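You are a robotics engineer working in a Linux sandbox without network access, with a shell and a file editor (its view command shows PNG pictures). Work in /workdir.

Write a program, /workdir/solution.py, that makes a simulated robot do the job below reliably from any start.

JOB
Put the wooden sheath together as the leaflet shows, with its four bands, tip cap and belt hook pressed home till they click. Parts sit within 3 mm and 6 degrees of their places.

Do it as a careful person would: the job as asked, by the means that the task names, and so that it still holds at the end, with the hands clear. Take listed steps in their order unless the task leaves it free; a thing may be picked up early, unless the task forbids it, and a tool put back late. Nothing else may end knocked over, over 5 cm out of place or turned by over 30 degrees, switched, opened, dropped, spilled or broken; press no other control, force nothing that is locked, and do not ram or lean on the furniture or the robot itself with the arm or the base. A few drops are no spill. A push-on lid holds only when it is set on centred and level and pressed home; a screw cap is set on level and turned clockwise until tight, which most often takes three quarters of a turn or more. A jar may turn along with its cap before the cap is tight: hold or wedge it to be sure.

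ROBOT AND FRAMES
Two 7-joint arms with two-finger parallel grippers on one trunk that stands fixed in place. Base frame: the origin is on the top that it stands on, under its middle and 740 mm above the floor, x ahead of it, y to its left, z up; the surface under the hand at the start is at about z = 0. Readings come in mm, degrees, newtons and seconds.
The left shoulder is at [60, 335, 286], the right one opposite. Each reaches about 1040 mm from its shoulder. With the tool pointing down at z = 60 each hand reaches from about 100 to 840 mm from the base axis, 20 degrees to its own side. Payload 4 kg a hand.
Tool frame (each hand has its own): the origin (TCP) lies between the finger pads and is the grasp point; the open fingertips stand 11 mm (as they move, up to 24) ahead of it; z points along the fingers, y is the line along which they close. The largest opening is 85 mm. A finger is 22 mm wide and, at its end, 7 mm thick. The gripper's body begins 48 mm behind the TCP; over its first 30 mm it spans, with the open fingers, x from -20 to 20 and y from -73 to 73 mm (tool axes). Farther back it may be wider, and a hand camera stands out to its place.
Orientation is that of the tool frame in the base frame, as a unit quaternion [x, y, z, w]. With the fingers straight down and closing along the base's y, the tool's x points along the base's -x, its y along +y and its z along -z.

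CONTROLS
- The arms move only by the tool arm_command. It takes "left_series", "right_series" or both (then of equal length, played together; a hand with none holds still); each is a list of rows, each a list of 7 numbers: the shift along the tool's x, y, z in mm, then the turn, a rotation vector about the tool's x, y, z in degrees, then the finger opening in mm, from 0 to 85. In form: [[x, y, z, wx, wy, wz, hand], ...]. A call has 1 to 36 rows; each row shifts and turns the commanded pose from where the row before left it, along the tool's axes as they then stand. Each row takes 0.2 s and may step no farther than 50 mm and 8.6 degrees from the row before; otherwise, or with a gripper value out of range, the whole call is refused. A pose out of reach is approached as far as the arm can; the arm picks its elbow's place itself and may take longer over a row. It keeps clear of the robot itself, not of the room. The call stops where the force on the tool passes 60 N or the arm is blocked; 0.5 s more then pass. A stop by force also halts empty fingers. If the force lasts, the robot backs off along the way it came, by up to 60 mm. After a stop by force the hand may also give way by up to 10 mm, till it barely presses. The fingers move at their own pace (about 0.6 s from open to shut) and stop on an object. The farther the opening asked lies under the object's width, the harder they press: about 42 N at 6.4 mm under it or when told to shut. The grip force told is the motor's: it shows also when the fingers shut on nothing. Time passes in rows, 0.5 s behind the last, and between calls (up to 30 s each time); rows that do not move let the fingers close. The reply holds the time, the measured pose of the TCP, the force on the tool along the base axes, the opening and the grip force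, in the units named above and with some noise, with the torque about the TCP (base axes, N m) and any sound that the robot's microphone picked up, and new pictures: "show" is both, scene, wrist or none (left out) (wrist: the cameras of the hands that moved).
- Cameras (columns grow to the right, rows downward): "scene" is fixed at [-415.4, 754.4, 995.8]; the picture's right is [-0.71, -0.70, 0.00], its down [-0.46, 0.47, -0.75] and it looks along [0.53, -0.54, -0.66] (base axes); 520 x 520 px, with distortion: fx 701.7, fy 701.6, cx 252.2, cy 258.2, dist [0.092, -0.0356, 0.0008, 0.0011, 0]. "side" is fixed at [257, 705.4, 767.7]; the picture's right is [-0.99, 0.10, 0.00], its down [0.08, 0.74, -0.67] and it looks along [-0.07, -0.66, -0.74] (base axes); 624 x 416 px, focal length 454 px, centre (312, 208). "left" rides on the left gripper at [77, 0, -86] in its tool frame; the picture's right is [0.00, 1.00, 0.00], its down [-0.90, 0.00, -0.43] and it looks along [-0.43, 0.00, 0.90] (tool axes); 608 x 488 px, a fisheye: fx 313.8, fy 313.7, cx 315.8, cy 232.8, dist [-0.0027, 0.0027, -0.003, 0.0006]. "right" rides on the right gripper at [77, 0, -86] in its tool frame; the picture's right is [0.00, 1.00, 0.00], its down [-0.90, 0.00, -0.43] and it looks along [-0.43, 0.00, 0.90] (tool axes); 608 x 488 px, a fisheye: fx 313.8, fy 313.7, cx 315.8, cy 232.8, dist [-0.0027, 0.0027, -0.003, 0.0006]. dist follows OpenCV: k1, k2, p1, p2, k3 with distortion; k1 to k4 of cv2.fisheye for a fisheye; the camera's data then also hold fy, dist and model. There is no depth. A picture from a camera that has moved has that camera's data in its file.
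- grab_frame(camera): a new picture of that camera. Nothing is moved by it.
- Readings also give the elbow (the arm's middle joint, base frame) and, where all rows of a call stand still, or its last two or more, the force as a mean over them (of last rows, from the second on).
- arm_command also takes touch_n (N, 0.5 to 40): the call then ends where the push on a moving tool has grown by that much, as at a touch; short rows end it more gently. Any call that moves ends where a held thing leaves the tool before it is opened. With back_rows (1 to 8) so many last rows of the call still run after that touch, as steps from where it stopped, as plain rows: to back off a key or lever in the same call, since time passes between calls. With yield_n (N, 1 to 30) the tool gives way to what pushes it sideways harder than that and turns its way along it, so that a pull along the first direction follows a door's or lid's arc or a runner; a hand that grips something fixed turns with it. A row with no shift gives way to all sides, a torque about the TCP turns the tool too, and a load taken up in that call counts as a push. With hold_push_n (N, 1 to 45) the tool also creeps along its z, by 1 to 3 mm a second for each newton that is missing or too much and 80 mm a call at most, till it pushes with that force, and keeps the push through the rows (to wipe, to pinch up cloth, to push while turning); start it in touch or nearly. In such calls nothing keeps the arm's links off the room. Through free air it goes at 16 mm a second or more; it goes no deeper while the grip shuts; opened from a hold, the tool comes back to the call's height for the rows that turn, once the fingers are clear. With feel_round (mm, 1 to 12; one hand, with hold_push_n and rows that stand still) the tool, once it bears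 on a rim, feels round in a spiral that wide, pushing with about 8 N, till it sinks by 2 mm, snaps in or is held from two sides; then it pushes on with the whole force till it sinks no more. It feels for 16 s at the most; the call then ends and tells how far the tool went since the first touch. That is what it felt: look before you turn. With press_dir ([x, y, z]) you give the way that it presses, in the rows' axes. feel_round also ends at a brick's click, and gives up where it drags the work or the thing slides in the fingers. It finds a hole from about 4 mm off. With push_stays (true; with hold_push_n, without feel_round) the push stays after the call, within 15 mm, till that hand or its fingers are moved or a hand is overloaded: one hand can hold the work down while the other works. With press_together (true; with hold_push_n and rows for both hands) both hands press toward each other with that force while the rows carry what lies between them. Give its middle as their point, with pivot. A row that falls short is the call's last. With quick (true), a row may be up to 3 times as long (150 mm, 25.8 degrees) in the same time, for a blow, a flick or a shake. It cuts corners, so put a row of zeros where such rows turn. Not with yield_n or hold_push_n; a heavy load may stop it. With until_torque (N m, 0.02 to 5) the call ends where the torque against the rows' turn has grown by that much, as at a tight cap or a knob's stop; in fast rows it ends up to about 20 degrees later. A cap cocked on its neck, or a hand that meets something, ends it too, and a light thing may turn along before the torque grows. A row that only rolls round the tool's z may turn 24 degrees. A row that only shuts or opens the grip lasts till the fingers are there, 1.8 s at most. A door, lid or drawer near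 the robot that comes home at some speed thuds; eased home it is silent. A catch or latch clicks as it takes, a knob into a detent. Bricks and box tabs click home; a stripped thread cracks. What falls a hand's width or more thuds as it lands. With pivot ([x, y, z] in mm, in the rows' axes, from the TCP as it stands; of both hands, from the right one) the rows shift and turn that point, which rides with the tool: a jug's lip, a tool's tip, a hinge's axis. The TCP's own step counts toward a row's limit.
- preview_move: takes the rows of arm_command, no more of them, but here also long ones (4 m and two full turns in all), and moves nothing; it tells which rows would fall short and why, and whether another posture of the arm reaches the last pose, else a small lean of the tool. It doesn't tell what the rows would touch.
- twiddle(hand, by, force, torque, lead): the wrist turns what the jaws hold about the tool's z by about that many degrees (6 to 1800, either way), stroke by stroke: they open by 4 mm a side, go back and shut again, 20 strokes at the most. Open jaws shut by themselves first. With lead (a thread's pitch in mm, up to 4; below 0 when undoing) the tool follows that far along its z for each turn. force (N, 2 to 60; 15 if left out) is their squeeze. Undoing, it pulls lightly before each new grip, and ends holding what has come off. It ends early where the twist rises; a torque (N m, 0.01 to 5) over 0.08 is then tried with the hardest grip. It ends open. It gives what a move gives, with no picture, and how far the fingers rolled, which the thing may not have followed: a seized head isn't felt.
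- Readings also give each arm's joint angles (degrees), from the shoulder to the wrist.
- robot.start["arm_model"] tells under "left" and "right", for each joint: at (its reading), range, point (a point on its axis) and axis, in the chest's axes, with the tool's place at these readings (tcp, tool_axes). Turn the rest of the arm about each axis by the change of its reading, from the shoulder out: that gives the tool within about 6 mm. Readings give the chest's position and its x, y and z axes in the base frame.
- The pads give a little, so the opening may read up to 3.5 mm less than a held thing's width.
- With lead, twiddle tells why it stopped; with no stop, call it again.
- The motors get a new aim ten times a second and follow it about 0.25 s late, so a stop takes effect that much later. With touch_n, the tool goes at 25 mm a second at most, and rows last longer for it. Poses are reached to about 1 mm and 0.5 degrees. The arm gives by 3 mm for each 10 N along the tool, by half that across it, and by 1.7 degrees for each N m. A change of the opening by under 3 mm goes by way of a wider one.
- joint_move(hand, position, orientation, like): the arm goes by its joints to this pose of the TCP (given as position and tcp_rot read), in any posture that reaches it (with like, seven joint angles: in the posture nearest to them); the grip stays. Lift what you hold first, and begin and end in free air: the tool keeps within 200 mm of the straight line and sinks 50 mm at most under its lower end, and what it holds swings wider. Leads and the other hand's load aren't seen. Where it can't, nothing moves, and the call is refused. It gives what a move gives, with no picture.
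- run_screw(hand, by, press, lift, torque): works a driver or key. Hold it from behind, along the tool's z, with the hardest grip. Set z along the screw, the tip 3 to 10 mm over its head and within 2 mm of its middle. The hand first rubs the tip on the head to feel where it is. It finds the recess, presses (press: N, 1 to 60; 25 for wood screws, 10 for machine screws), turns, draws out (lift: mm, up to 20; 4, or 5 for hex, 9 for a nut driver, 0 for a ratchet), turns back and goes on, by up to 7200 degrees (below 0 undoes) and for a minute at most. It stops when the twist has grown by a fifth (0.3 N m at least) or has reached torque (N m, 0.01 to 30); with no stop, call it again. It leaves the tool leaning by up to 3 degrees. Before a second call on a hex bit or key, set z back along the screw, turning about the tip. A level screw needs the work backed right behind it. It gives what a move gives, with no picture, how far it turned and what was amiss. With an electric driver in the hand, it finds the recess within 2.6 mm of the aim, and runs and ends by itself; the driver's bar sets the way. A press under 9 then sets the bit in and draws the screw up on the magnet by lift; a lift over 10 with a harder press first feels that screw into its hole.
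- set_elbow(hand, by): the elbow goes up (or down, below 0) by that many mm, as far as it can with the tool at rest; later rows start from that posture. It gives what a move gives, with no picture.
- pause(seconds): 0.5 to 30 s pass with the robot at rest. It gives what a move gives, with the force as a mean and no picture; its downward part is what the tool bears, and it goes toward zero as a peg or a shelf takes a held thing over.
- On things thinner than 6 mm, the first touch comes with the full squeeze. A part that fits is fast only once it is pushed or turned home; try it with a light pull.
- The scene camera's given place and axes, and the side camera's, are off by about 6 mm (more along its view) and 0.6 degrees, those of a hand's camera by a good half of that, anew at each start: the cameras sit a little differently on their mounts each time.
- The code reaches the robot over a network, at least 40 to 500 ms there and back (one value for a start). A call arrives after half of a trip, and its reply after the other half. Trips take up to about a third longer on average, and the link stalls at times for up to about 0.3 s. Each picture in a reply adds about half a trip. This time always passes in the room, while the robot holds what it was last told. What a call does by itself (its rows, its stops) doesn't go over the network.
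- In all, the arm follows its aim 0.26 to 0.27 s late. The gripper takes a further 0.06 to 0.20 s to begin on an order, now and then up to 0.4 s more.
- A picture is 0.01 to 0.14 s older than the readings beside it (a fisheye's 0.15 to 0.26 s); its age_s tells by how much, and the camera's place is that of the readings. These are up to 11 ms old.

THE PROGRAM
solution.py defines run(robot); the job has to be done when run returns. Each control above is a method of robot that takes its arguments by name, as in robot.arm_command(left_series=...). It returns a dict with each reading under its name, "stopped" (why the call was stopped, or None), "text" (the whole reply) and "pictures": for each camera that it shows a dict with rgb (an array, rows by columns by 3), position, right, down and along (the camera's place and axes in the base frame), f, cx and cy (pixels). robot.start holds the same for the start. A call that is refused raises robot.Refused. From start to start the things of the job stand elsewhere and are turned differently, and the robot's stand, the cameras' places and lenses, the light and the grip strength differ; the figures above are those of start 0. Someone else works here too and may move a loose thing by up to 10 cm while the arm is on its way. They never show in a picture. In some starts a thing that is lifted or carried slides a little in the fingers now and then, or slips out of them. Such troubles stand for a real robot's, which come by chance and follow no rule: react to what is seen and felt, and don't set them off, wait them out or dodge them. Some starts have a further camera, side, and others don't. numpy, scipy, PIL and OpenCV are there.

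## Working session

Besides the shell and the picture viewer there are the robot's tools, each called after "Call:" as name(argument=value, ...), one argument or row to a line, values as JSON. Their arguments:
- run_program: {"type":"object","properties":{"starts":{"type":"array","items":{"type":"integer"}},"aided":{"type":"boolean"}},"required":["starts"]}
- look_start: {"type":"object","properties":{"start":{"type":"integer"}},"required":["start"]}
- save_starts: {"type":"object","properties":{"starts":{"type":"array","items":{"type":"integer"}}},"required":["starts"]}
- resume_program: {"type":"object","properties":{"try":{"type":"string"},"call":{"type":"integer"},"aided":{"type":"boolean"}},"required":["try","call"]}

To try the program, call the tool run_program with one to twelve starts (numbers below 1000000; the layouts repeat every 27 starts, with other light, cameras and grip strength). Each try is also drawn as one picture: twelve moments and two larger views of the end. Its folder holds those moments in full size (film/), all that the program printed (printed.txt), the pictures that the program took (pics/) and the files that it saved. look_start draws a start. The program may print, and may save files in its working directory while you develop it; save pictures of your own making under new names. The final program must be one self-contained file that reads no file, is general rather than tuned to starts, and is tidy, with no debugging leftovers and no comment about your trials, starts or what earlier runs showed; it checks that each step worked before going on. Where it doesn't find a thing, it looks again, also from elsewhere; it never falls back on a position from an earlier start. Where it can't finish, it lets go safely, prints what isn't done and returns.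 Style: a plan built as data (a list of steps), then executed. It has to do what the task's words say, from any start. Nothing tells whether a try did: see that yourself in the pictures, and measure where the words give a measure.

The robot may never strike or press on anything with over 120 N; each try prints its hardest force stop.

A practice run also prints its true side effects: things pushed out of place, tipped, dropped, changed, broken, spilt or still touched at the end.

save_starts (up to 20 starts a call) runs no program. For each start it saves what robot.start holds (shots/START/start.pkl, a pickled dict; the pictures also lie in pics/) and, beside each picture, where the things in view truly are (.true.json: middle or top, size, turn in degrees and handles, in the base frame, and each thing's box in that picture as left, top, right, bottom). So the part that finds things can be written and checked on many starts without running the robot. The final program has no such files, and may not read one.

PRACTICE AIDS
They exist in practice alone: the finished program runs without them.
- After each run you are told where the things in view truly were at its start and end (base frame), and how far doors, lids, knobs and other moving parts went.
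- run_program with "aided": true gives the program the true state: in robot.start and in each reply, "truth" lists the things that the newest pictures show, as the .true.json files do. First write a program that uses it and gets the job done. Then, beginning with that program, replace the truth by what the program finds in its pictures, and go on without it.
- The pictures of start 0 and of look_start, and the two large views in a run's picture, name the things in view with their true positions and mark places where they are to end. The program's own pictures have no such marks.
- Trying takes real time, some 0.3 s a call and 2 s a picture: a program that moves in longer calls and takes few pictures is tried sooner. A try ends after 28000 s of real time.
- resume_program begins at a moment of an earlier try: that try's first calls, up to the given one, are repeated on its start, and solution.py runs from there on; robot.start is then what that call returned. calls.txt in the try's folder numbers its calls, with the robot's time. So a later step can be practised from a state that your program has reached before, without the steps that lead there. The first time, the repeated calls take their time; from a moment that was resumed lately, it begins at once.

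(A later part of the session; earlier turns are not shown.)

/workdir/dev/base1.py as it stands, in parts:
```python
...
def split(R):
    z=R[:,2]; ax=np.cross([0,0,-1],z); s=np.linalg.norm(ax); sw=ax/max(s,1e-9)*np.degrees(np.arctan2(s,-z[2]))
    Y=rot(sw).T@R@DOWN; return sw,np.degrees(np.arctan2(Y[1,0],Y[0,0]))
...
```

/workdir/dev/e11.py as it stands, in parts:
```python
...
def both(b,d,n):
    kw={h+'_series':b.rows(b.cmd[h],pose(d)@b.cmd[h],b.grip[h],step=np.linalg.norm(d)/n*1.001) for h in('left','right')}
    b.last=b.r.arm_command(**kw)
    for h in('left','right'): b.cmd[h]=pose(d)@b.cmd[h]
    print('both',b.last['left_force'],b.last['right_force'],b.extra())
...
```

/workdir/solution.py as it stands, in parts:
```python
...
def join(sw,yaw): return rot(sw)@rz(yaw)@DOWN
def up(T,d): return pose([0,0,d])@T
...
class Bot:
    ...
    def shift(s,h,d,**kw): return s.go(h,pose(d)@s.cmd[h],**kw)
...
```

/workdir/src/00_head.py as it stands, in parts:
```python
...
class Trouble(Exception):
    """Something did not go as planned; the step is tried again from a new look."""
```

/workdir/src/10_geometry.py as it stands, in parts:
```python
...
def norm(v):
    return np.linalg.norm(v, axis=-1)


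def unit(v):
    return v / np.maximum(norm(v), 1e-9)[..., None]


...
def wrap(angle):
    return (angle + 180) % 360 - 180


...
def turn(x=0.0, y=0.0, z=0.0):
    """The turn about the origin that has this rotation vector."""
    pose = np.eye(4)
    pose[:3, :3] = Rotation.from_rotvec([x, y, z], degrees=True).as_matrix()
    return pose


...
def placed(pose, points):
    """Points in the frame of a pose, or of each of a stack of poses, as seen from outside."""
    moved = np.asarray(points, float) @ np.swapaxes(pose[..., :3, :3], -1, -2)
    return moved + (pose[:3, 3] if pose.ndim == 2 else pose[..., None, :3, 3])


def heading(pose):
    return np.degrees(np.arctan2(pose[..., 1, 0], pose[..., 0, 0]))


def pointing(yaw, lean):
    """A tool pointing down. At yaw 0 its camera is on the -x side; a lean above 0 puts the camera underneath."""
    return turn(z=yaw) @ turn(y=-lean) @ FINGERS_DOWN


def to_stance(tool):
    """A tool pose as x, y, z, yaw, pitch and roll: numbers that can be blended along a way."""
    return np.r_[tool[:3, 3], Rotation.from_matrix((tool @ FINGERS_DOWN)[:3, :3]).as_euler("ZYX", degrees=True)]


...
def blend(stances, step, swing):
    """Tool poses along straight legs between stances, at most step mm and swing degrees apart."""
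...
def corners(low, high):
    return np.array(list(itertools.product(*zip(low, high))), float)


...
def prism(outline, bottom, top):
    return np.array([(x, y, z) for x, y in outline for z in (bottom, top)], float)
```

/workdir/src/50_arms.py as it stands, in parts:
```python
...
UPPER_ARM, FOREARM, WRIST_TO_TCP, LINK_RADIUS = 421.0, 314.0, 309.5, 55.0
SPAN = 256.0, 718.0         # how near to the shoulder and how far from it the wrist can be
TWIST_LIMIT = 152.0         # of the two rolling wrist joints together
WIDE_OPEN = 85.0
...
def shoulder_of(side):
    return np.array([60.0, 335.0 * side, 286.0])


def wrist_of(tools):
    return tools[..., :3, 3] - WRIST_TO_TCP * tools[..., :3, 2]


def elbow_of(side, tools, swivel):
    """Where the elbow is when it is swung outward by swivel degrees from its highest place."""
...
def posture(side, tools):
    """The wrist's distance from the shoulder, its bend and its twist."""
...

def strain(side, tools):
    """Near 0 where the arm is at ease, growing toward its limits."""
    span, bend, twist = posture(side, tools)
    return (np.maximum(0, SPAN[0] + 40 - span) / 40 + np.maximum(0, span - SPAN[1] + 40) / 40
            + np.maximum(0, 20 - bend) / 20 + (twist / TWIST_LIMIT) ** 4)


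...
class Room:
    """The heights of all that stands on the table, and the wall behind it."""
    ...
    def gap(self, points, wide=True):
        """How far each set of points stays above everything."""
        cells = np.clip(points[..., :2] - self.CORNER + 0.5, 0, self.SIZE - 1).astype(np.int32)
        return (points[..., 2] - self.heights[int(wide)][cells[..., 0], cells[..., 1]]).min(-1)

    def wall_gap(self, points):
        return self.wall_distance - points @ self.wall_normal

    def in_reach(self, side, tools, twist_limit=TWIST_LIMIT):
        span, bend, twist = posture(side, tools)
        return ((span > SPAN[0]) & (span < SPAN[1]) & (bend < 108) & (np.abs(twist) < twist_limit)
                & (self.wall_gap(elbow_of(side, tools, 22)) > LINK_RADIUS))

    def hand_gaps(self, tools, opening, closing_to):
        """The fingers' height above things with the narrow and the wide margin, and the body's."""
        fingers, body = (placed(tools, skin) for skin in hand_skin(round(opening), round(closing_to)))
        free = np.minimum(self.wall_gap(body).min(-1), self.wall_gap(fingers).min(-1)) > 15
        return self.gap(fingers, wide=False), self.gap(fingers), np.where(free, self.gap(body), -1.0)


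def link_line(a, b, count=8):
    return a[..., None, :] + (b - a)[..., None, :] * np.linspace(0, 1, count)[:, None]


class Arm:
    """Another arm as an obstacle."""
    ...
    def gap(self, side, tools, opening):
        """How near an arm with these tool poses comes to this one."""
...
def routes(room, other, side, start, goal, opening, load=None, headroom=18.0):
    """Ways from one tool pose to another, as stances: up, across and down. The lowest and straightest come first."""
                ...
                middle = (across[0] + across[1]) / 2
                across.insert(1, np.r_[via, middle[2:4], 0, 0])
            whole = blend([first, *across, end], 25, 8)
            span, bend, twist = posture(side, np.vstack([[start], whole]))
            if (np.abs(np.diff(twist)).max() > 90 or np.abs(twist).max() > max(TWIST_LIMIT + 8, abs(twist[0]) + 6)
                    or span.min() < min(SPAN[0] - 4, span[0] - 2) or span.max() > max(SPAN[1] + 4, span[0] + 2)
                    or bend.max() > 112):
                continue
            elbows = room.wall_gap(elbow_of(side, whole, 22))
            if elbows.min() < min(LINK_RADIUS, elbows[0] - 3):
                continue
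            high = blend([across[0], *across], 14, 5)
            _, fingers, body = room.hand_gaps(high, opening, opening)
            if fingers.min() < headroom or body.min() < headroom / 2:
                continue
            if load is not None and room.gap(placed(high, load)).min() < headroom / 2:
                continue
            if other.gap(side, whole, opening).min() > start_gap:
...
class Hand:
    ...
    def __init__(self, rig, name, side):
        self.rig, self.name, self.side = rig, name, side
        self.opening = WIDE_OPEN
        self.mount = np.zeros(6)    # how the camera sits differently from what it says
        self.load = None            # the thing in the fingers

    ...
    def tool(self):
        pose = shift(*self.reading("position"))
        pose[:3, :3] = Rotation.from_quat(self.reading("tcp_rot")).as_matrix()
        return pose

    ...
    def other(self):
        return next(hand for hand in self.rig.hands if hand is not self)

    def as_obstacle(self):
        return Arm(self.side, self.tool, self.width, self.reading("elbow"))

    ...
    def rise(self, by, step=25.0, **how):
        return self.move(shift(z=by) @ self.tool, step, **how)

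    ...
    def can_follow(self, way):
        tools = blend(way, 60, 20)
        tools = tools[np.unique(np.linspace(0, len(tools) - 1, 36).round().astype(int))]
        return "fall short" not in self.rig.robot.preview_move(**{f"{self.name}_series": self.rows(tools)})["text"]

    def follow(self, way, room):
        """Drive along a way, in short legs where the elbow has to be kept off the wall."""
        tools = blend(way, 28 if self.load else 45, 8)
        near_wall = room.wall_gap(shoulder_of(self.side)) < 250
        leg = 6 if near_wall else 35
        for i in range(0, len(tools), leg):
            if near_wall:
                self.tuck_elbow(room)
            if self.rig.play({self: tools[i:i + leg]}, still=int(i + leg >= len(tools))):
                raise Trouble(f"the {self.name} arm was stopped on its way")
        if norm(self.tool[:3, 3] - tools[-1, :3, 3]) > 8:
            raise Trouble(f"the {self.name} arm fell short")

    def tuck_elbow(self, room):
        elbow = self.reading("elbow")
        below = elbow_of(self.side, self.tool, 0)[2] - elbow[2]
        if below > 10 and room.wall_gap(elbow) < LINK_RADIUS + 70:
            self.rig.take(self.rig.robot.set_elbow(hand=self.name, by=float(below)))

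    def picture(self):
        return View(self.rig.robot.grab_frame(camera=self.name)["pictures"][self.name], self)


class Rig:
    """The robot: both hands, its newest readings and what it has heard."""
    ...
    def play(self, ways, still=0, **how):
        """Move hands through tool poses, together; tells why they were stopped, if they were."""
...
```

```bash
cd /workdir && cat > src/20_shapes.py <<'E'
# ---------------------------------------------------------------- the shapes of the things
# The sheath's frame: origin in the middle of the mouth's lower edge, x toward the tip, z up.

# The sheath's sections: from x, to x, half width at either end, the front's height at either end.
SECTIONS = [(0, 70, 29, 28.3, 18.5, 18.5), (70, 135, 27, 26.2, 17.3, 17), (135, 200, 25, 23.7, 15.7, 15.2),
            (200, 260, 22.3, 20.8, 13.9, 13.4), (260, 315, 19.5, 17.5, 12.2, 11.6), (315, 335, 16.3, 13.3, 10.2, 8.8)]
SPUR = [[(0, 20), (-7, 41.5), (-4.5, 44), (12, 34.2), (12, 20)], [(12, 20), (12, 34.2), (29, 28.7), (29, 20)]]
BACK_HEIGHT = 11.0
HOLES = [(35, 20.5), (35, -20.5), (232, 14.8), (232, -14.8)]


def half_pieces(height):
    """A half of the sheath as convex pieces; height turns the front's height into this half's."""
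    body = [np.array([(x, side * w, z) for x, w, h in ((x0, w0, h0), (x1, w1, h1)) for side in (-1, 1) for z in (0, height(h))], float)
            for x0, x1, w0, w1, h0, h1 in SECTIONS]
    return body + [prism(outline, 0, height(18.5)) for outline in SPUR]


LEAFLET_SOLIDS = [corners((-220, -106 + 19.3 * i, 0), (220, 106, 26.5 * (i + 1))) for i in range(10)]
E
cat > src/30_views.py <<'E'
# ---------------------------------------------------------------- pictures

class View:
    """A picture and the camera that took it."""

    def __init__(self, picture, hand=None):
        self.rgb, self.hand = picture["rgb"], hand
        self.focal = np.array([picture["f"], picture.get("fy", picture["f"])])
        self.centre = np.array([picture["cx"], picture["cy"]])
        self.fisheye = picture.get("model") == "fisheye"
        self.bends = np.array(picture.get("dist", [0.0]))[:4 if self.fisheye else 2]
        u, _, vt = np.linalg.svd(np.stack([picture["right"], picture["down"], picture["along"]], 1))
        self.told = shift(*picture["position"])
        self.told[:3, :3] = u @ vt
        if hand:
            self.tool, self.opening = hand.tool, hand.width

    @property
    def pose(self):
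        return self.told @ self.hand.mount if self.hand else self.told

    @property
    def eye(self):
        return self.pose[:3, 3]

    def stretch(self, t):
        return 1 + t * t * np.polyval(self.bends[::-1], t * t)

    def pixels(self, points):
        pose = self.pose
        local = (points - pose[:3, 3]) @ pose[:3, :3]
        off = np.maximum(norm(local[..., :2]), 1e-9)
        t = np.arctan2(off, local[..., 2])
        t = np.minimum(t, 1.6) if self.fisheye else np.tan(np.minimum(t, 0.9))
        return local[..., :2] * (t * self.stretch(t) / off)[..., None] * self.focal + self.centre

    def rays(self, pixels):
        flat = (pixels - self.centre) / self.focal
        t = size = np.maximum(norm(flat), 1e-9)
        for _ in range(4):
            t = size / self.stretch(t)
        t = t if self.fisheye else np.arctan(t)
        return np.concatenate([flat * (np.sin(t) / size)[..., None], np.cos(t)[..., None]], -1) @ self.pose[:3, :3].T

    def on_plane(self, pixels, z):
        rays = self.rays(pixels)
        return self.eye + rays * ((z - self.eye[2]) / np.minimum(rays[..., 2], -1e-3))[..., None]
E
sed -i 's/self.mount = np.zeros(6)    # how/self.mount = np.eye(4)      # how/' src/50_arms.py
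cat > src/60_bench.py <<'E'
# ---------------------------------------------------------------- the bench: what is where, and getting there

CAMERA_AT = np.array([77.0, 0.0, -86.0])                # in the tool's frame
GAZE = np.array([-np.sin(0.27), 0.0, np.cos(0.27)])     # the middle of what the fingers leave free
YAWS = np.arange(-180, 180, 15.0)


class Bench:
    """The robot at its table."""

    def __init__(self, robot):
        self.rig = Rig(robot)
        self.hands = self.rig.hands
        self.active = self.hands[0]
        self.things, self.fixed, self.views = [], [], []
        self.wall, self.parks, self.parked_arms = None, {}, {}

    def room(self, without=(), extra=()):
        lifted = [hand.load for hand in self.hands]
        solids = [solid for thing in self.things if thing not in without and thing not in lifted for solid in thing.solids()]
        return Room(self.fixed + solids + list(extra), self.wall)

    def note_leaflet(self, pose):
        """The leaflet stands before the wall, which runs along the table; the hands wait clear of both."""
        self.fixed += [placed(pose, solid) for solid in LEAFLET_SOLIDS]
        normal = turn(z=90 * round(heading(pose) / 90))[:3, 1]
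        self.wall = normal, max((self.fixed[0] @ normal).max(), 410.0)
        room = self.room()
        for hand in self.hands:
            wrists = [(330, 400), (350, 300), (380, 200), (400, 110), (430, 60)]
            tools = np.array([shift(x, y * hand.side, 700) @ pointing(180, -50) @ shift(z=WRIST_TO_TCP) for x, y in wrists])
            free = room.in_reach(hand.side, tools) & (room.hand_gaps(tools, WIDE_OPEN, WIDE_OPEN)[2] > 0)
            self.parks[hand] = tools[free.argmax()]
            self.parked_arms[hand] = Arm(hand.side, self.parks[hand], WIDE_OPEN)

    def travel(self, hand, goal, without=()):
        """Bring a hand to a tool pose through free air; tells whether there was a way."""
        room = self.room(without)
        load = placed(inverse(hand.tool) @ hand.load.pose, hand.load.skin()) if hand.load else None
        ways = routes(room, hand.other.as_obstacle(), hand.side, hand.tool, goal, hand.opening, load)
        for way in itertools.islice(ways, 0, 18, 3):
            if hand.can_follow(way):
                hand.follow(way, room)
                return True
        return False

    def park(self, hand):
        if norm(hand.tool[:3, 3] - self.parks[hand][:3, 3]) < 20 or self.travel(hand, self.parks[hand]):
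            return
        if not (self.travel(hand.other, self.parks[hand.other]) and self.travel(hand, self.parks[hand])):
            raise Trouble(f"the {hand.name} hand found no way to its waiting place")

    def go(self, hand, goal):
        """Travel with the other hand out of the way, unless it is at work too."""
        if not hand.other.load:
            self.park(hand.other)
        self.active = hand
        return self.travel(hand, goal)

    def other_arm(self, hand):
        return hand.other.as_obstacle() if hand.other.load else self.parked_arms[hand.other]

    def look(self, target, distance, lean=-15.0, yaw=None, hands=None, headroom=40.0):
        """Take a picture of a point from about this distance, lean and yaw; None if no hand gets there."""
        room, options = self.room(), []
        stances = np.array(list(itertools.product(YAWS, (-45, -30, -15, 0, 15, 30))), float)
        tools = np.array([shift(*target) @ pointing(*stance) for stance in stances]) @ shift(*-(CAMERA_AT + distance * GAZE))
        sight = link_line(placed(tools, CAMERA_AT[None])[:, 0], target + (0, 0, 45), 20)
        for hand in hands or [hand for hand in self.hands if not hand.load]:
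            cost = np.abs(stances[:, 1] - lean) / 15 + strain(hand.side, tools) + 1.2 * (hand is not self.active)
            if yaw is None:
                cost += np.abs(wrap(stances[:, 0] - to_stance(hand.tool)[3])) / 150
            else:
                cost += np.abs(wrap(2 * (stances[:, 0] - yaw[0])) / 2 if yaw[1] else wrap(stances[:, 0] - yaw[0])) / 20
            good = np.flatnonzero(room.in_reach(hand.side, tools) & (room.gap(sight) > 0))
            options += [(cost[i], hand.side, i) for i in good]
        failures = 0
        for _, side, i in sorted(options):
            hand = self.hands[side < 0]
            _, fingers, body = room.hand_gaps(tools[i], WIDE_OPEN, WIDE_OPEN)
            if min(fingers, body) < 20 or tools[i, 2, 3] < headroom + 20 or self.other_arm(hand).gap(side, tools[i], WIDE_OPEN) < 35:
                continue
            if self.go(hand, tools[i]):
                self.views.append(hand.picture())
                return self.views[-1]
            failures += 1
            if failures > 4:
                break
        return None
E
cat > dev/collect.py <<'E'
import pickle, time
class Rec:
    def __init__(s, r): s.r = r; s.start = r.start; s.arm = []; s.pre = []
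    def __getattr__(s, n):
        f = getattr(s.r, n)
        def g(**kw):
            out = f(**kw)
            if 'left_position' in out: s.arm.append({k: v for k, v in out.items() if k not in ('pictures', 'truth', 'text')})
            if n == 'preview_move' and 'short' in out['text']: print('  PREVIEW', out['text'][:230][30:])
            if n == 'set_elbow': print('  ELBOW', kw)
            if out.get('stopped'): print('  STOP', out['stopped'])
            for t in out.get('truth') or []: TRUTH[(t['name'], tuple(t['centre']))] = t
            if n == 'grab_frame': s.pic = out['pictures'][kw['camera']]
            return out
        return g
TRUTH = {}
class Dummy:
    def __init__(s, solid): s.solid = solid
    def solids(s): return [s.solid]
def run(robot):
    for t in robot.start['truth']: TRUTH[(t['name'], tuple(t['centre']))] = t
    rec = Rec(robot); b = Bench(rec); log = []
    named = lambda n: [t for t in TRUTH.values() if n in t['name']]
    def look(tag, *a, **k):
        v = b.look(*a, **k)
        if v is None: print('no look', tag, np.round(a[0]))
        else: log.append(dict(tag=tag, hand=v.hand.name, tool=v.tool, w=v.opening, pic=rec.pic))
        return v
    try:
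        t = named('leaflet')[0]; b.note_leaflet(shift(*t['centre'][:2]) @ turn(z=t['yaw']))
        n, d = b.wall; along = np.cross(UP, n); print('wall', n.round(), round(d))
        if abs(n[0]) > .5: spots = [(x, y) for y, xs in ((400, (380, 130)), (130, (130, 380)), (-130, (380, 130)), (-400, (130, 380))) for x in xs]
        else: spots = [(x, -n[1] * y) for x, ys in ((130, (-60, 190)), (380, (190, -60)), (630, (-60, 190)), (880, (190, -60))) for y in ys]
        for x, y in spots: look('high', np.array([x, y, 0.]), 380)
        for name in ('back', 'front'):
            t = named(name)[0]; look(name, np.array(t['centre'], float), 240, yaw=(named('front')[0]['yaw'] + 90, True))
        f = named('front')[0]; c = (np.array(named('back')[0]['centre']) + f['centre']) / 2.
        look('plate', c - 270 * turn(z=f['yaw'])[:3, 0], 240)
        small = [t for t in TRUTH.values() if max(t['size']) < 100]
        while small:
            p = b.active.tool[:3, 3]; t = min(small, key=lambda t: norm(np.array(t['centre']) - p)); small.remove(t)
            v = look(t['name'], np.array(t['centre'], float), 175)
            if 'hook' in t['name']: look('hook side', np.array(t['centre'], float), 175, lean=30, yaw=(t['yaw'] + 90, True))
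        for h in sorted(b.hands, key=lambda h: h is not b.active):
            P = np.array([330., -30 * h.side, 0]) if abs(n[0]) > .5 else np.array([420., -n[1] * 100, 0])
            az = np.degrees(np.arctan2(P[1] - 335 * h.side, P[0] - 60))
            for yaw, lean, dist in ((-110, -15, 230), (-60, 15, 190), (0, -15, 170), (60, 15, 230), (110, -15, 190)):
                look('cal', P, dist, lean=lean, yaw=(az + 180 + yaw, False), hands=[h])
    finally:
        pickle.dump(dict(log=log, truth=list(TRUTH.values()), start=robot.start), open('data.pkl', 'wb')); pickle.dump(rec.arm, open('arm.pkl', 'wb'))
        if b.wall: print('views', len(log), 'calls', len(rec.arm), 'elbow gap', min(b.wall[1] - np.array(a[h + '_elbow']) @ b.wall[0] for a in rec.arm for h in ('left', 'right')), 'cpu', time.process_time())
E
cat > build.sh <<'E'
#!/bin/bash
# usage: build.sh [dev tail ...]
cd /workdir
python - "$@" <<'P'
import glob,sys
text='\n\n\n'.join(open(f).read().strip('\n') for f in sorted(glob.glob('src/*.py')))+'\n'
open('dev/lib.py','w').write(text)
open('solution.py','w').write(text+''.join('\n\n'+open(f).read() for f in sys.argv[1:]))
P
python -c "import solution" 
E
chmod +x build.sh; ./build.sh dev/collect.py
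```

```text
(no output)
```

Call:
run_program(
  starts=[0,1,8],
  aided=true,
)

```text
start 0: the program ran to its end; ended at 174 s after 123 calls; force stops 0; side effects: none; picture: runs/024_start0/film.png
truly, at the start (base frame, mm): sheath back middle [226.0, 129.0, 6.0], turned -103.0 degrees; carved sheath front middle [353.0, 75.0, 9.0], turned -89.0 degrees; sheath peg middle [38.0, 203.0, 8.0], turned -44.0 degrees; sheath peg middle [145.0, 79.0, 8.0], turned -145.0 degrees; sheath peg middle [244.0, 305.0, 3.0], turned -151.0 degrees; sheath peg middle [215.0, 176.0, 19.0], turned 76.0 degrees; brass band middle [380.0, -199.0, 16.0], turned 70.0 degrees; brass band middle [229.0, -82.0, 15.0], turned -101.0 degrees; brass band middle [100.0, -129.0, 14.0], turned -100.0 degrees; brass band middle [269.0, -124.0, 13.0], turned -116.0 degrees; brass tip cap middle [188.0, -330.0, 12.0], turned 101.0 degrees; belt hook middle [436.0, 366.0, 14.0], turned 112.0 degrees; sheath leaflet middle [564.0, 93.0, 133.0], turned -81.0 degrees
truly, at the end (base frame, mm): sheath back middle [226.0, 129.0, 6.0], turned -103.0 degrees; carved sheath front middle [353.0, 75.0, 9.0], turned -89.0 degrees; sheath peg middle [38.0, 203.0, 8.0], turned -44.0 degrees; sheath peg middle [145.0, 79.0, 8.0], turned -145.0 degrees; sheath peg middle [244.0, 305.0, 3.0], turned -151.0 degrees; sheath peg middle [215.0, 176.0, 19.0], turned 76.0 degrees; brass band middle [380.0, -199.0, 16.0], turned 70.0 degrees; brass band middle [229.0, -82.0, 15.0], turned -101.0 degrees; brass band middle [100.0, -129.0, 14.0], turned -100.0 degrees; brass band middle [269.0, -124.0, 13.0], turned -116.0 degrees; brass tip cap middle [188.0, -330.0, 12.0], turned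 101.0 degrees; belt hook middle [436.0, 366.0, 14.0], turned 112.0 degrees; sheath leaflet middle [564.0, 93.0, 133.0], turned -81.0 degrees
m and 4.0 degrees; another posture of the arm reaches the last pose)
  PREVIEW w 11, 12, 13, 14 (row 11: joint 1 at its end (1 is at the shoulder); short by 48.0 mm and 5.0 degrees; another posture of the arm reaches the last pose)
  PREVIEW w 9, 10, 11 (row 9: joint 1 at its end (1 is at the shoulder); short by 38.0 mm and 4.0 degrees; another posture of the arm reaches the last pose)
  PREVIEW w 10, 11, 12, 13, 18, 19, 20 (row 10: joint 1 at its end (1 is at the shoulder); short by 47.0 mm and 4.0 degrees; another posture of the arm reaches the last pose)
  PREVIEW w 10, 11, 12, 13, 14, 15, 16, 17, 18, 19, 20 (row 10: joint 1 at its end (1 is at the shoulder); short by 14.0 mm and 1.0 degrees; another posture of the arm reaches the last pose)
  PREVIEW w 8, 9, 10 (row 8: joint 1 at its end (1 is at the shoulder); short by 20.0 mm and 3.0 degrees; another posture of the arm reaches the last pose)
  PREVIEW w 11, 12, 13, 14 (row 11: joint 1 at its end (1 is at the shoulder); short by 39.0 mm and 3.0 degrees; another posture of the arm reaches the last pose)
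  PREVIEW w 9, 10, 11 (row 9: joint 1 at its end (1 is at the shoulder); short by 31.0 mm and 2.0 degrees; another posture of the arm reaches the last pose)
  PREVIEW w 10, 11, 12 (row 10: joint 1 at its end (1 is at the shoulder); short by 49.0 mm and 4.0 degrees; another posture of the arm reaches the last pose)
  PREVIEW w 10, 11, 12, 13, 14, 15, 16, 17, 19, 20 (row 10: joint 1 at its end (1 is at the shoulder); short by 17.0 mm and 1.0 degrees; another posture of the arm reaches the last pose)
  PREVIEW w 8, 9, 10 (row 8: joint 1, 7 at its end (1 is at the shoulder); short by 28.0 mm and 5.0 degrees; another posture of the arm reaches the last pose)
  PREVIEW w 11, 12, 13, 14 (row 11: joint 1 at its end (1 is at the shoulder); short by 54.0 mm and 6.0 degrees; another posture of the arm reaches the last pose)
  PREVIEW w 9, 10, 11 (row 9: joint 1, 7 at its end (1 is at the shoulder); short by 38.0 mm and 4.0 degrees; another posture of the arm reaches the last pose)
  PREVIEW w 10, 11, 12, 13, 14, 16, 17, 18, 19, 20 (row 10: joint 1 at its end (1 is at the shoulder); short by 45.0 mm and 5.0 degrees; another posture of the arm reaches the last pose)
  PREVIEW w 10, 11, 12, 13, 14, 15, 16, 17, 18, 19, 20 (row 10: joint 1 at its end (1 is at the shoulder); short by 12.0 mm and 1.0 degrees; another posture of the arm reaches the last pose)
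views 32 calls 39 elbow gap 237.61054641193545 cpu 5.570836402

start 1: the program ran to its end; ended at 181 s after 132 calls; force stops 0; side effects: none; picture: runs/024_start1/film.png
truly, at the start (base frame, mm): sheath back middle [626.0, 72.0, 6.0], turned 165.0 degrees; carved sheath front middle [580.0, -32.0, 9.0], turned 175.0 degrees; sheath peg middle [825.0, 47.0, 8.0], turned -152.0 degrees; sheath peg middle [617.0, 131.0, 8.0], turned -155.0 degrees; sheath peg middle [843.0, -71.0, 8.0], turned 103.0 degrees; sheath peg middle [801.0, 271.0, 8.0], turned -99.0 degrees; brass band middle [313.0, -83.0, 16.0], turned 13.0 degrees; brass band middle [389.0, 159.0, 15.0], turned -160.0 degrees; brass band middle [278.0, 33.0, 14.0], turned 173.0 degrees; brass band middle [386.0, 59.0, 13.0], turned 126.0 degrees; brass tip cap middle [170.0, 109.0, 12.0], turned 25.0 degrees; belt hook middle [693.0, 246.0, 14.0], turned -134.0 degrees; sheath leaflet middle [733.0, -240.0, 133.0], turned -170.0 degrees
truly, at the end (base frame, mm): sheath back middle [626.0, 72.0, 6.0], turned 165.0 degrees; carved sheath front middle [580.0, -32.0, 9.0], turned 175.0 degrees; sheath peg middle [825.0, 47.0, 8.0], turned -152.0 degrees; sheath peg middle [617.0, 131.0, 8.0], turned -155.0 degrees; sheath peg middle [843.0, -71.0, 8.0], turned 103.0 degrees; sheath peg middle [801.0, 271.0, 8.0], turned -99.0 degrees; brass band middle [313.0, -83.0, 16.0], turned 13.0 degrees; brass band middle [389.0, 159.0, 15.0], turned -160.0 degrees; brass band middle [263.0, -40.0, 14.0], turned -90.0 degrees; brass band middle [386.0, 59.0, 13.0], turned 126.0 degrees; brass tip cap middle [170.0, 109.0, 12.0], turned 25.0 degrees; belt hook middle [693.0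, 246.0, 14.0], turned -134.0 degrees; sheath leaflet middle [733.0, -240.0, 133.0], turned -170.0 degrees
wall [ 0. -1.  0.] 410
  ELBOW {'hand': 'right', 'by': 10.400567508033305}
  ELBOW {'hand': 'right', 'by': 19.373724783181615}
  ELBOW {'hand': 'right', 'by': 11.113025302646179}
views 32 calls 64 elbow gap 74.80000000000001 cpu 4.417903453

start 8: the program ran to its end; ended at 148 s after 129 calls; force stops 0; side effects: none; picture: runs/024_start8/film.png
truly, at the start (base frame, mm): sheath back middle [353.0, -66.0, 6.0], turned -14.0 degrees; carved sheath front middle [388.0, 35.0, 9.0], turned -2.0 degrees; sheath peg middle [193.0, 54.0, 8.0], turned 1.0 degrees; sheath peg middle [253.0, -163.0, 8.0], turned 171.0 degrees; sheath peg middle [161.0, -47.0, 8.0], turned 168.0 degrees; brass band middle [734.0, 76.0, 16.0], turned -139.0 degrees; brass band middle [643.0, -176.0, 15.0], turned 16.0 degrees; brass band middle [726.0, -206.0, 14.0], turned -3.0 degrees; brass band middle [619.0, 19.0, 13.0], turned -17.0 degrees; brass tip cap middle [836.0, 4.0, 12.0], turned 154.0 degrees; belt hook middle [57.0, -117.0, 14.0], turned 16.0 degrees; sheath leaflet middle [425.0, 251.0, 133.0], turned 16.0 degrees
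truly, at the end (base frame, mm): sheath back middle [353.0, -66.0, 6.0], turned -14.0 degrees; carved sheath front middle [388.0, 35.0, 9.0], turned -2.0 degrees; sheath peg middle [193.0, 54.0, 8.0], turned 1.0 degrees; sheath peg middle [253.0, -163.0, 8.0], turned 171.0 degrees; sheath peg middle [161.0, -47.0, 8.0], turned 168.0 degrees; sheath peg middle [389.0, -183.0, 8.0], turned -6.0 degrees; brass band middle [734.0, 76.0, 16.0], turned -139.0 degrees; brass band middle [643.0, -176.0, 15.0], turned 16.0 degrees; brass band middle [726.0, -206.0, 14.0], turned -3.0 degrees; brass band middle [619.0, 19.0, 13.0], turned -17.0 degrees; brass tip cap middle [836.0, 4.0, 12.0], turned 154.0 degrees; belt hook middle [57.0, -117.0, 14.0], turned 16.0 degrees; sheath leaflet middle [425.0, 251.0, 133.0], turned 16.0 degrees
wall [0. 1. 0.] 414
views 32 calls 63 elbow gap 107.5339580492016 cpu 4.322642654
```

```bash
cd /workdir && cat > dev/j0.py <<'E'
import sys,pickle; sys.path.insert(0,'dev')
from lib import *
np.set_printoptions(suppress=True,linewidth=160,precision=0)
A=pickle.load(open(sys.argv[1]+'/arm.pkl','rb'))
for h,s in(('left',1),('right',-1)):
    last=None
    for a in A:
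        q=np.array(a[h+'_joint angles'])
        if last is not None and abs(q-last).max()<3: continue
        last=q; T=shift(*a[h+'_position']); T[:3,:3]=Rotation.from_quat(a[h+'_tcp_rot']).as_matrix()
        sw=min(range(-120,120),key=lambda w:norm(elbow_of(s,T,w)-a[h+'_elbow']))
        print(h[0],int(a['time']),to_stance(T)[:5],'q',q,'sw',sw,np.array(posture(s,T)))
E
python dev/j0.py runs/024_start0
```

```text
l 7 [430. 162. 328.   0.   0.] q [ -5.  17. -40.  86.  11.  80. 145.] sw 15 [ 539.   79. -155.]
l 15 [ 397.  332.  283. -105.   13.] q [ -0.   5. -13. 107.  16.  68. -94.] sw 2 [443.  67.  79.]
l 17 [392. 352. 276. -75.  15.] q [   1.   10.   -9.  104.   16.   74. -120.] sw 2 [460.  73. 105.]
l 19 [171. 375. 278. -30.  15.] q [  -6.  -16.   -2.  127.    7.   81. -149.] sw -2 [342.  81. 145.]
l 27 [260. 119. 277.  87.   9.] q [ -2.  -4. -36. 116. -12.  62.  63.] sw -4 [395.  62. -49.]
l 30 [172. 154. 278.  30.  15.] q [  2.  -9. -29. 121. -18.  75. 125.] sw -7 [ 372.   73. -103.]
l 33 [404. 172. 277.  60.  15.] q [ -3.  15. -20.  98. -10.  72. 107.] sw 7 [489.  72. -97.]
l 36 [404. -89. 278.  60.  15.] q [ 29.  33. -24.  72.  -2.  73.  72.] sw 16 [599.  75. -66.]
l 38 [156. -86. 276.  60.  15.] q [ 44.  14. -30. 101.  -4.  57.  49.] sw 10 [474.  58. -44.]
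l 41 [ 190. -298.  254.   60.   30.] q [ 51.  38. -30.  74.  -5.  51.  51.] sw 20 [592.  55. -37.]
l 43 [ 411. -285.  256.   75.   30.] q [ 39.  48. -25.  55.  -5.  61.  53.] sw 21 [656.  64. -36.]
l 47 [276. 129. 141.   0.  15.] q [  0.  29. -46. 117.  12.  54. 127.] sw 22 [ 391.   53. -142.]
l 54 [303.  75. 146. 180.  15.] q [ 88.  17.  38. 128.   3.  29. -54.] sw -11 [346.  33.  53.]
l 58 [270. 420. 144. 105.  15.] q [ 88. -77.  62. 136.  53.  85.  25.] sw 100 [ 296.   43. -111.]
l 61 [281. 342.  75.  45.  15.] q [118. -88.  72. 136.  62.  93.  58.] sw 101 [ 297.   33. -147.]
l 64 [422. 415.  87. 105.  15.] q [108. -85.  76. 119.  72.  86.  26.] sw 97 [389.  37. -95.]
l 69 [ 449.  374.  100. -150.  -30.] q [130. -72. 102.  87.  44.  93. -62.] sw 68 [542.  77.  22.]
l 76 [ 568.  400.  501. -180.   50.] q [102. -45.  52.  97.  71.  74. -45.] sw 76 [499.  41.  -5.]
l 110 [ 199. -279.   83.   75.   15.] q [ 76.  47.   4.  81. -16.  41.  44.] sw -1 [570.  41. -28.]
l 113 [136. -93.  86.  45.  15.] q [ 60.  32. -13. 115. -14.  27.  76.] sw 9 [405.  30. -61.]
l 119 [ 569.  399.  500. -180.   50.] q [-12.  -5.   3.  96. -17.  41.  23.] sw 0 [498.  41.  -5.]
l 158 [378. -16. 126.  15.  15.] q [ 32.  40. -12.  88.  -5.  62. 126.] sw 10 [ 535.   63. -118.]
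l 161 [330. -28. 101.  60. -15.] q [70. 38. 13. 96.  7. 54. 57.] sw -7 [502.  55. -64.]
l 165 [304.  13.  67. 120.  15.] q [ 53.  28.   4. 129. -32.   9.  41.] sw -2 [334.   8.  -9.]
l 169 [ 350.  -29.  136. -180.  -15.] q [ 68.  42.  40.  88. -35.  74. -18.] sw -26 [541.  66.  50.]
l 173 [ 305.  -74.   87. -120.   15.] q [100.  56.  62.  91. -37.  66. -92.] sw -48 [530.  58. 122.]
r 7 [ 568. -400.  500.  180.   50.] q [-61.  -5. -41.  95. -26.  43.  30.] sw -7 [499.  41.   5.]
r 85 [ 164.  173.   89. -180.   15.] q [  65.   48.  -38.   91.   50.   61. -124.] sw 28 [520.  48. -81.]
r 89 [170.  35.  80. -60.  15.] q [ 18.  51. -71. 125.  66.  41.  -9.] sw 50 [349.  22.  54.]
r 92 [ 254. -125.   87.  -60.   15.] q [-21.  54. -82. 135.  62.  46.  17.] sw 58 [290.  26.  86.]
r 94 [ 294. -169.   85.  -60.   15.] q [-31.  58. -83. 132.  60.  51.  31.] sw 62 [307.  30.  98.]
r 96 [ 392. -248.   88.  -75.   15.] q [-46.  62. -82. 121.  58.  58.  41.] sw 65 [367.  36. 100.]
r 101 [ 568. -400.  500.  180.   50.] q [-100.   19. -109.   94.   28.   44.  -14.] sw 29 [500.  41.   5.]
r 126 [ -11.  202.   77. -180.   15.] q [  84.   55.  -42.   80.   51.   71. -139.] sw 36 [567.  58. -98.]
r 129 [305.  75. 127. 120.  15.] q [  47.   44.  -34.   87.   36.   71. -152.] sw 25 [ 540.   64. -121.]
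r 133 [ 330.   29.  100. -180.  -15.] q [ 14.  56. -60.  91.  36.  67. -80.] sw 48 [517.  59. -51.]
r 137 [ 305.  -14.   67. -120.   15.] q [  9.  46. -61. 128.  81.  38. -67.] sw 41 [334.   8.   9.]
r 141 [320.  47. 135. -60. -15.] q [ 28.  58. -70.  90.  59.  88.  12.] sw 56 [525.  62.  62.]
r 144 [378.  17.  87. -15.  15.] q [  3.  75. -86.  89.  61.  82.  75.] sw 79 [524.  57. 119.]
r 151 [ 569. -399.  501. -180.   50.] q [ -95.   24. -111.   94.   39.   46.  -22.] sw 37 [498.  41.   5.]
```

```bash
cd /workdir && python - <<'E'
import re
s=open('src/50_arms.py').read()
s=s.replace('''def strain(side, tools):''','''def upper_arm_rise(side, tools):
    """The upper arm's angle above the level; near 90 the shoulder's joints line up and the elbow swings about."""
    line, upper = wrist_of(tools) - shoulder_of(side), elbow_of(side, tools, 0) - shoulder_of(side)
    return np.degrees(np.arctan2(upper[..., 2], dot(upper[..., :2], unit(line[..., :2]))))


def strain(side, tools):''')
s=s.replace('''    def in_reach(self, side, tools, twist_limit=TWIST_LIMIT):
        span, bend, twist = posture(side, tools)
        return ((span > SPAN[0]) & (span < SPAN[1]) & (bend < 108) & (np.abs(twist) < twist_limit)
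                & (self.wall_gap(elbow_of(side, tools, 22)) > LINK_RADIUS))''','''    def in_reach(self, side, tools):
        span, bend, twist = posture(side, tools)
        return ((span > SPAN[0]) & (span < SPAN[1]) & (bend < 108) & (np.abs(twist) < TWIST_LIMIT)
                & (upper_arm_rise(side, tools) < 78) & (self.wall_gap(elbow_of(side, tools, 22)) > LINK_RADIUS))''')
s=s.replace('''            elbows = room.wall_gap(elbow_of(side, whole, 22))
            if elbows.min() < min(LINK_RADIUS, elbows[0] - 3):''','''            elbows, rise = room.wall_gap(elbow_of(side, whole, 22)), upper_arm_rise(side, whole)
            if elbows.min() < min(LINK_RADIUS, elbows[0] - 3) or rise.max() > max(83, rise[0] + 2):''')
s=s.replace('''        """Drive along a way, in short legs where the elbow has to be kept off the wall."""
        tools = blend(way, 28 if self.load else 45, 8)
        near_wall = room.wall_gap(shoulder_of(self.side)) < 250
        leg = 6 if near_wall else 35
        for i in range(0, len(tools), leg):
            if near_wall:
                self.tuck_elbow(room)
            if self.rig.play({self: tools[i:i + leg]}, still=int(i + leg >= len(tools))):
                raise Trouble(f"the {self.name} arm was stopped on its way")
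''','''        """Drive along a way, in legs between which the elbow is kept up and off the wall."""
        tools = blend(way, 28 if self.load else 45, 8)
        leg = 6 if room.wall_gap(shoulder_of(self.side)) < 250 else 14
        for i in range(0, len(tools), leg):
            if self.rig.play({self: tools[i:i + leg]}, still=int(i + leg >= len(tools))):
                raise Trouble(f"the {self.name} arm was stopped on its way")
            self.tuck_elbow(room)
''')
s=s.replace('''        if below > 10 and room.wall_gap(elbow) < LINK_RADIUS + 70:''','''        if below > (10 if room.wall_gap(elbow) < LINK_RADIUS + 70 else 40):''')
open('src/50_arms.py','w').write(s)
s=open('src/60_bench.py').read()
s=s.replace('''            wrists = [(330, 400), (350, 300), (380, 200), (400, 110), (430, 60)]
            tools = np.array([shift(x, y * hand.side, 700) @ pointing(180, -50) @ shift(z=WRIST_TO_TCP) for x, y in wrists])
''','''            wrists = [(490, 420, 0), (450, 540, 0), (470, 150, -60), (460, 110, -60), (440, 60, -60)]
            tools = np.array([shift(x, y * hand.side, 655) @ pointing(180, lean) @ shift(z=WRIST_TO_TCP) for x, y, lean in wrists])
''')
open('src/60_bench.py','w').write(s)
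s=open('dev/collect.py').read()
s=s.replace("if n == 'preview_move' and 'short' in out['text']: print('  PREVIEW', out['text'][:230][30:])","if n == 'preview_move' and 'short' in out['text']: s.pre.append(out['text'].split('(')[1][7:35])")
s=s.replace("if n == 'set_elbow': print('  ELBOW', kw)","if n == 'set_elbow': s.pre.append('E')")
s=s.replace("'cpu', time.process_time())","'tucks', rec.pre.count('E'), len(rec.pre) - rec.pre.count('E'), set(rec.pre))")
open('dev/collect.py','w').write(s)
E
./build.sh dev/collect.py
```

```text
(no output)
```

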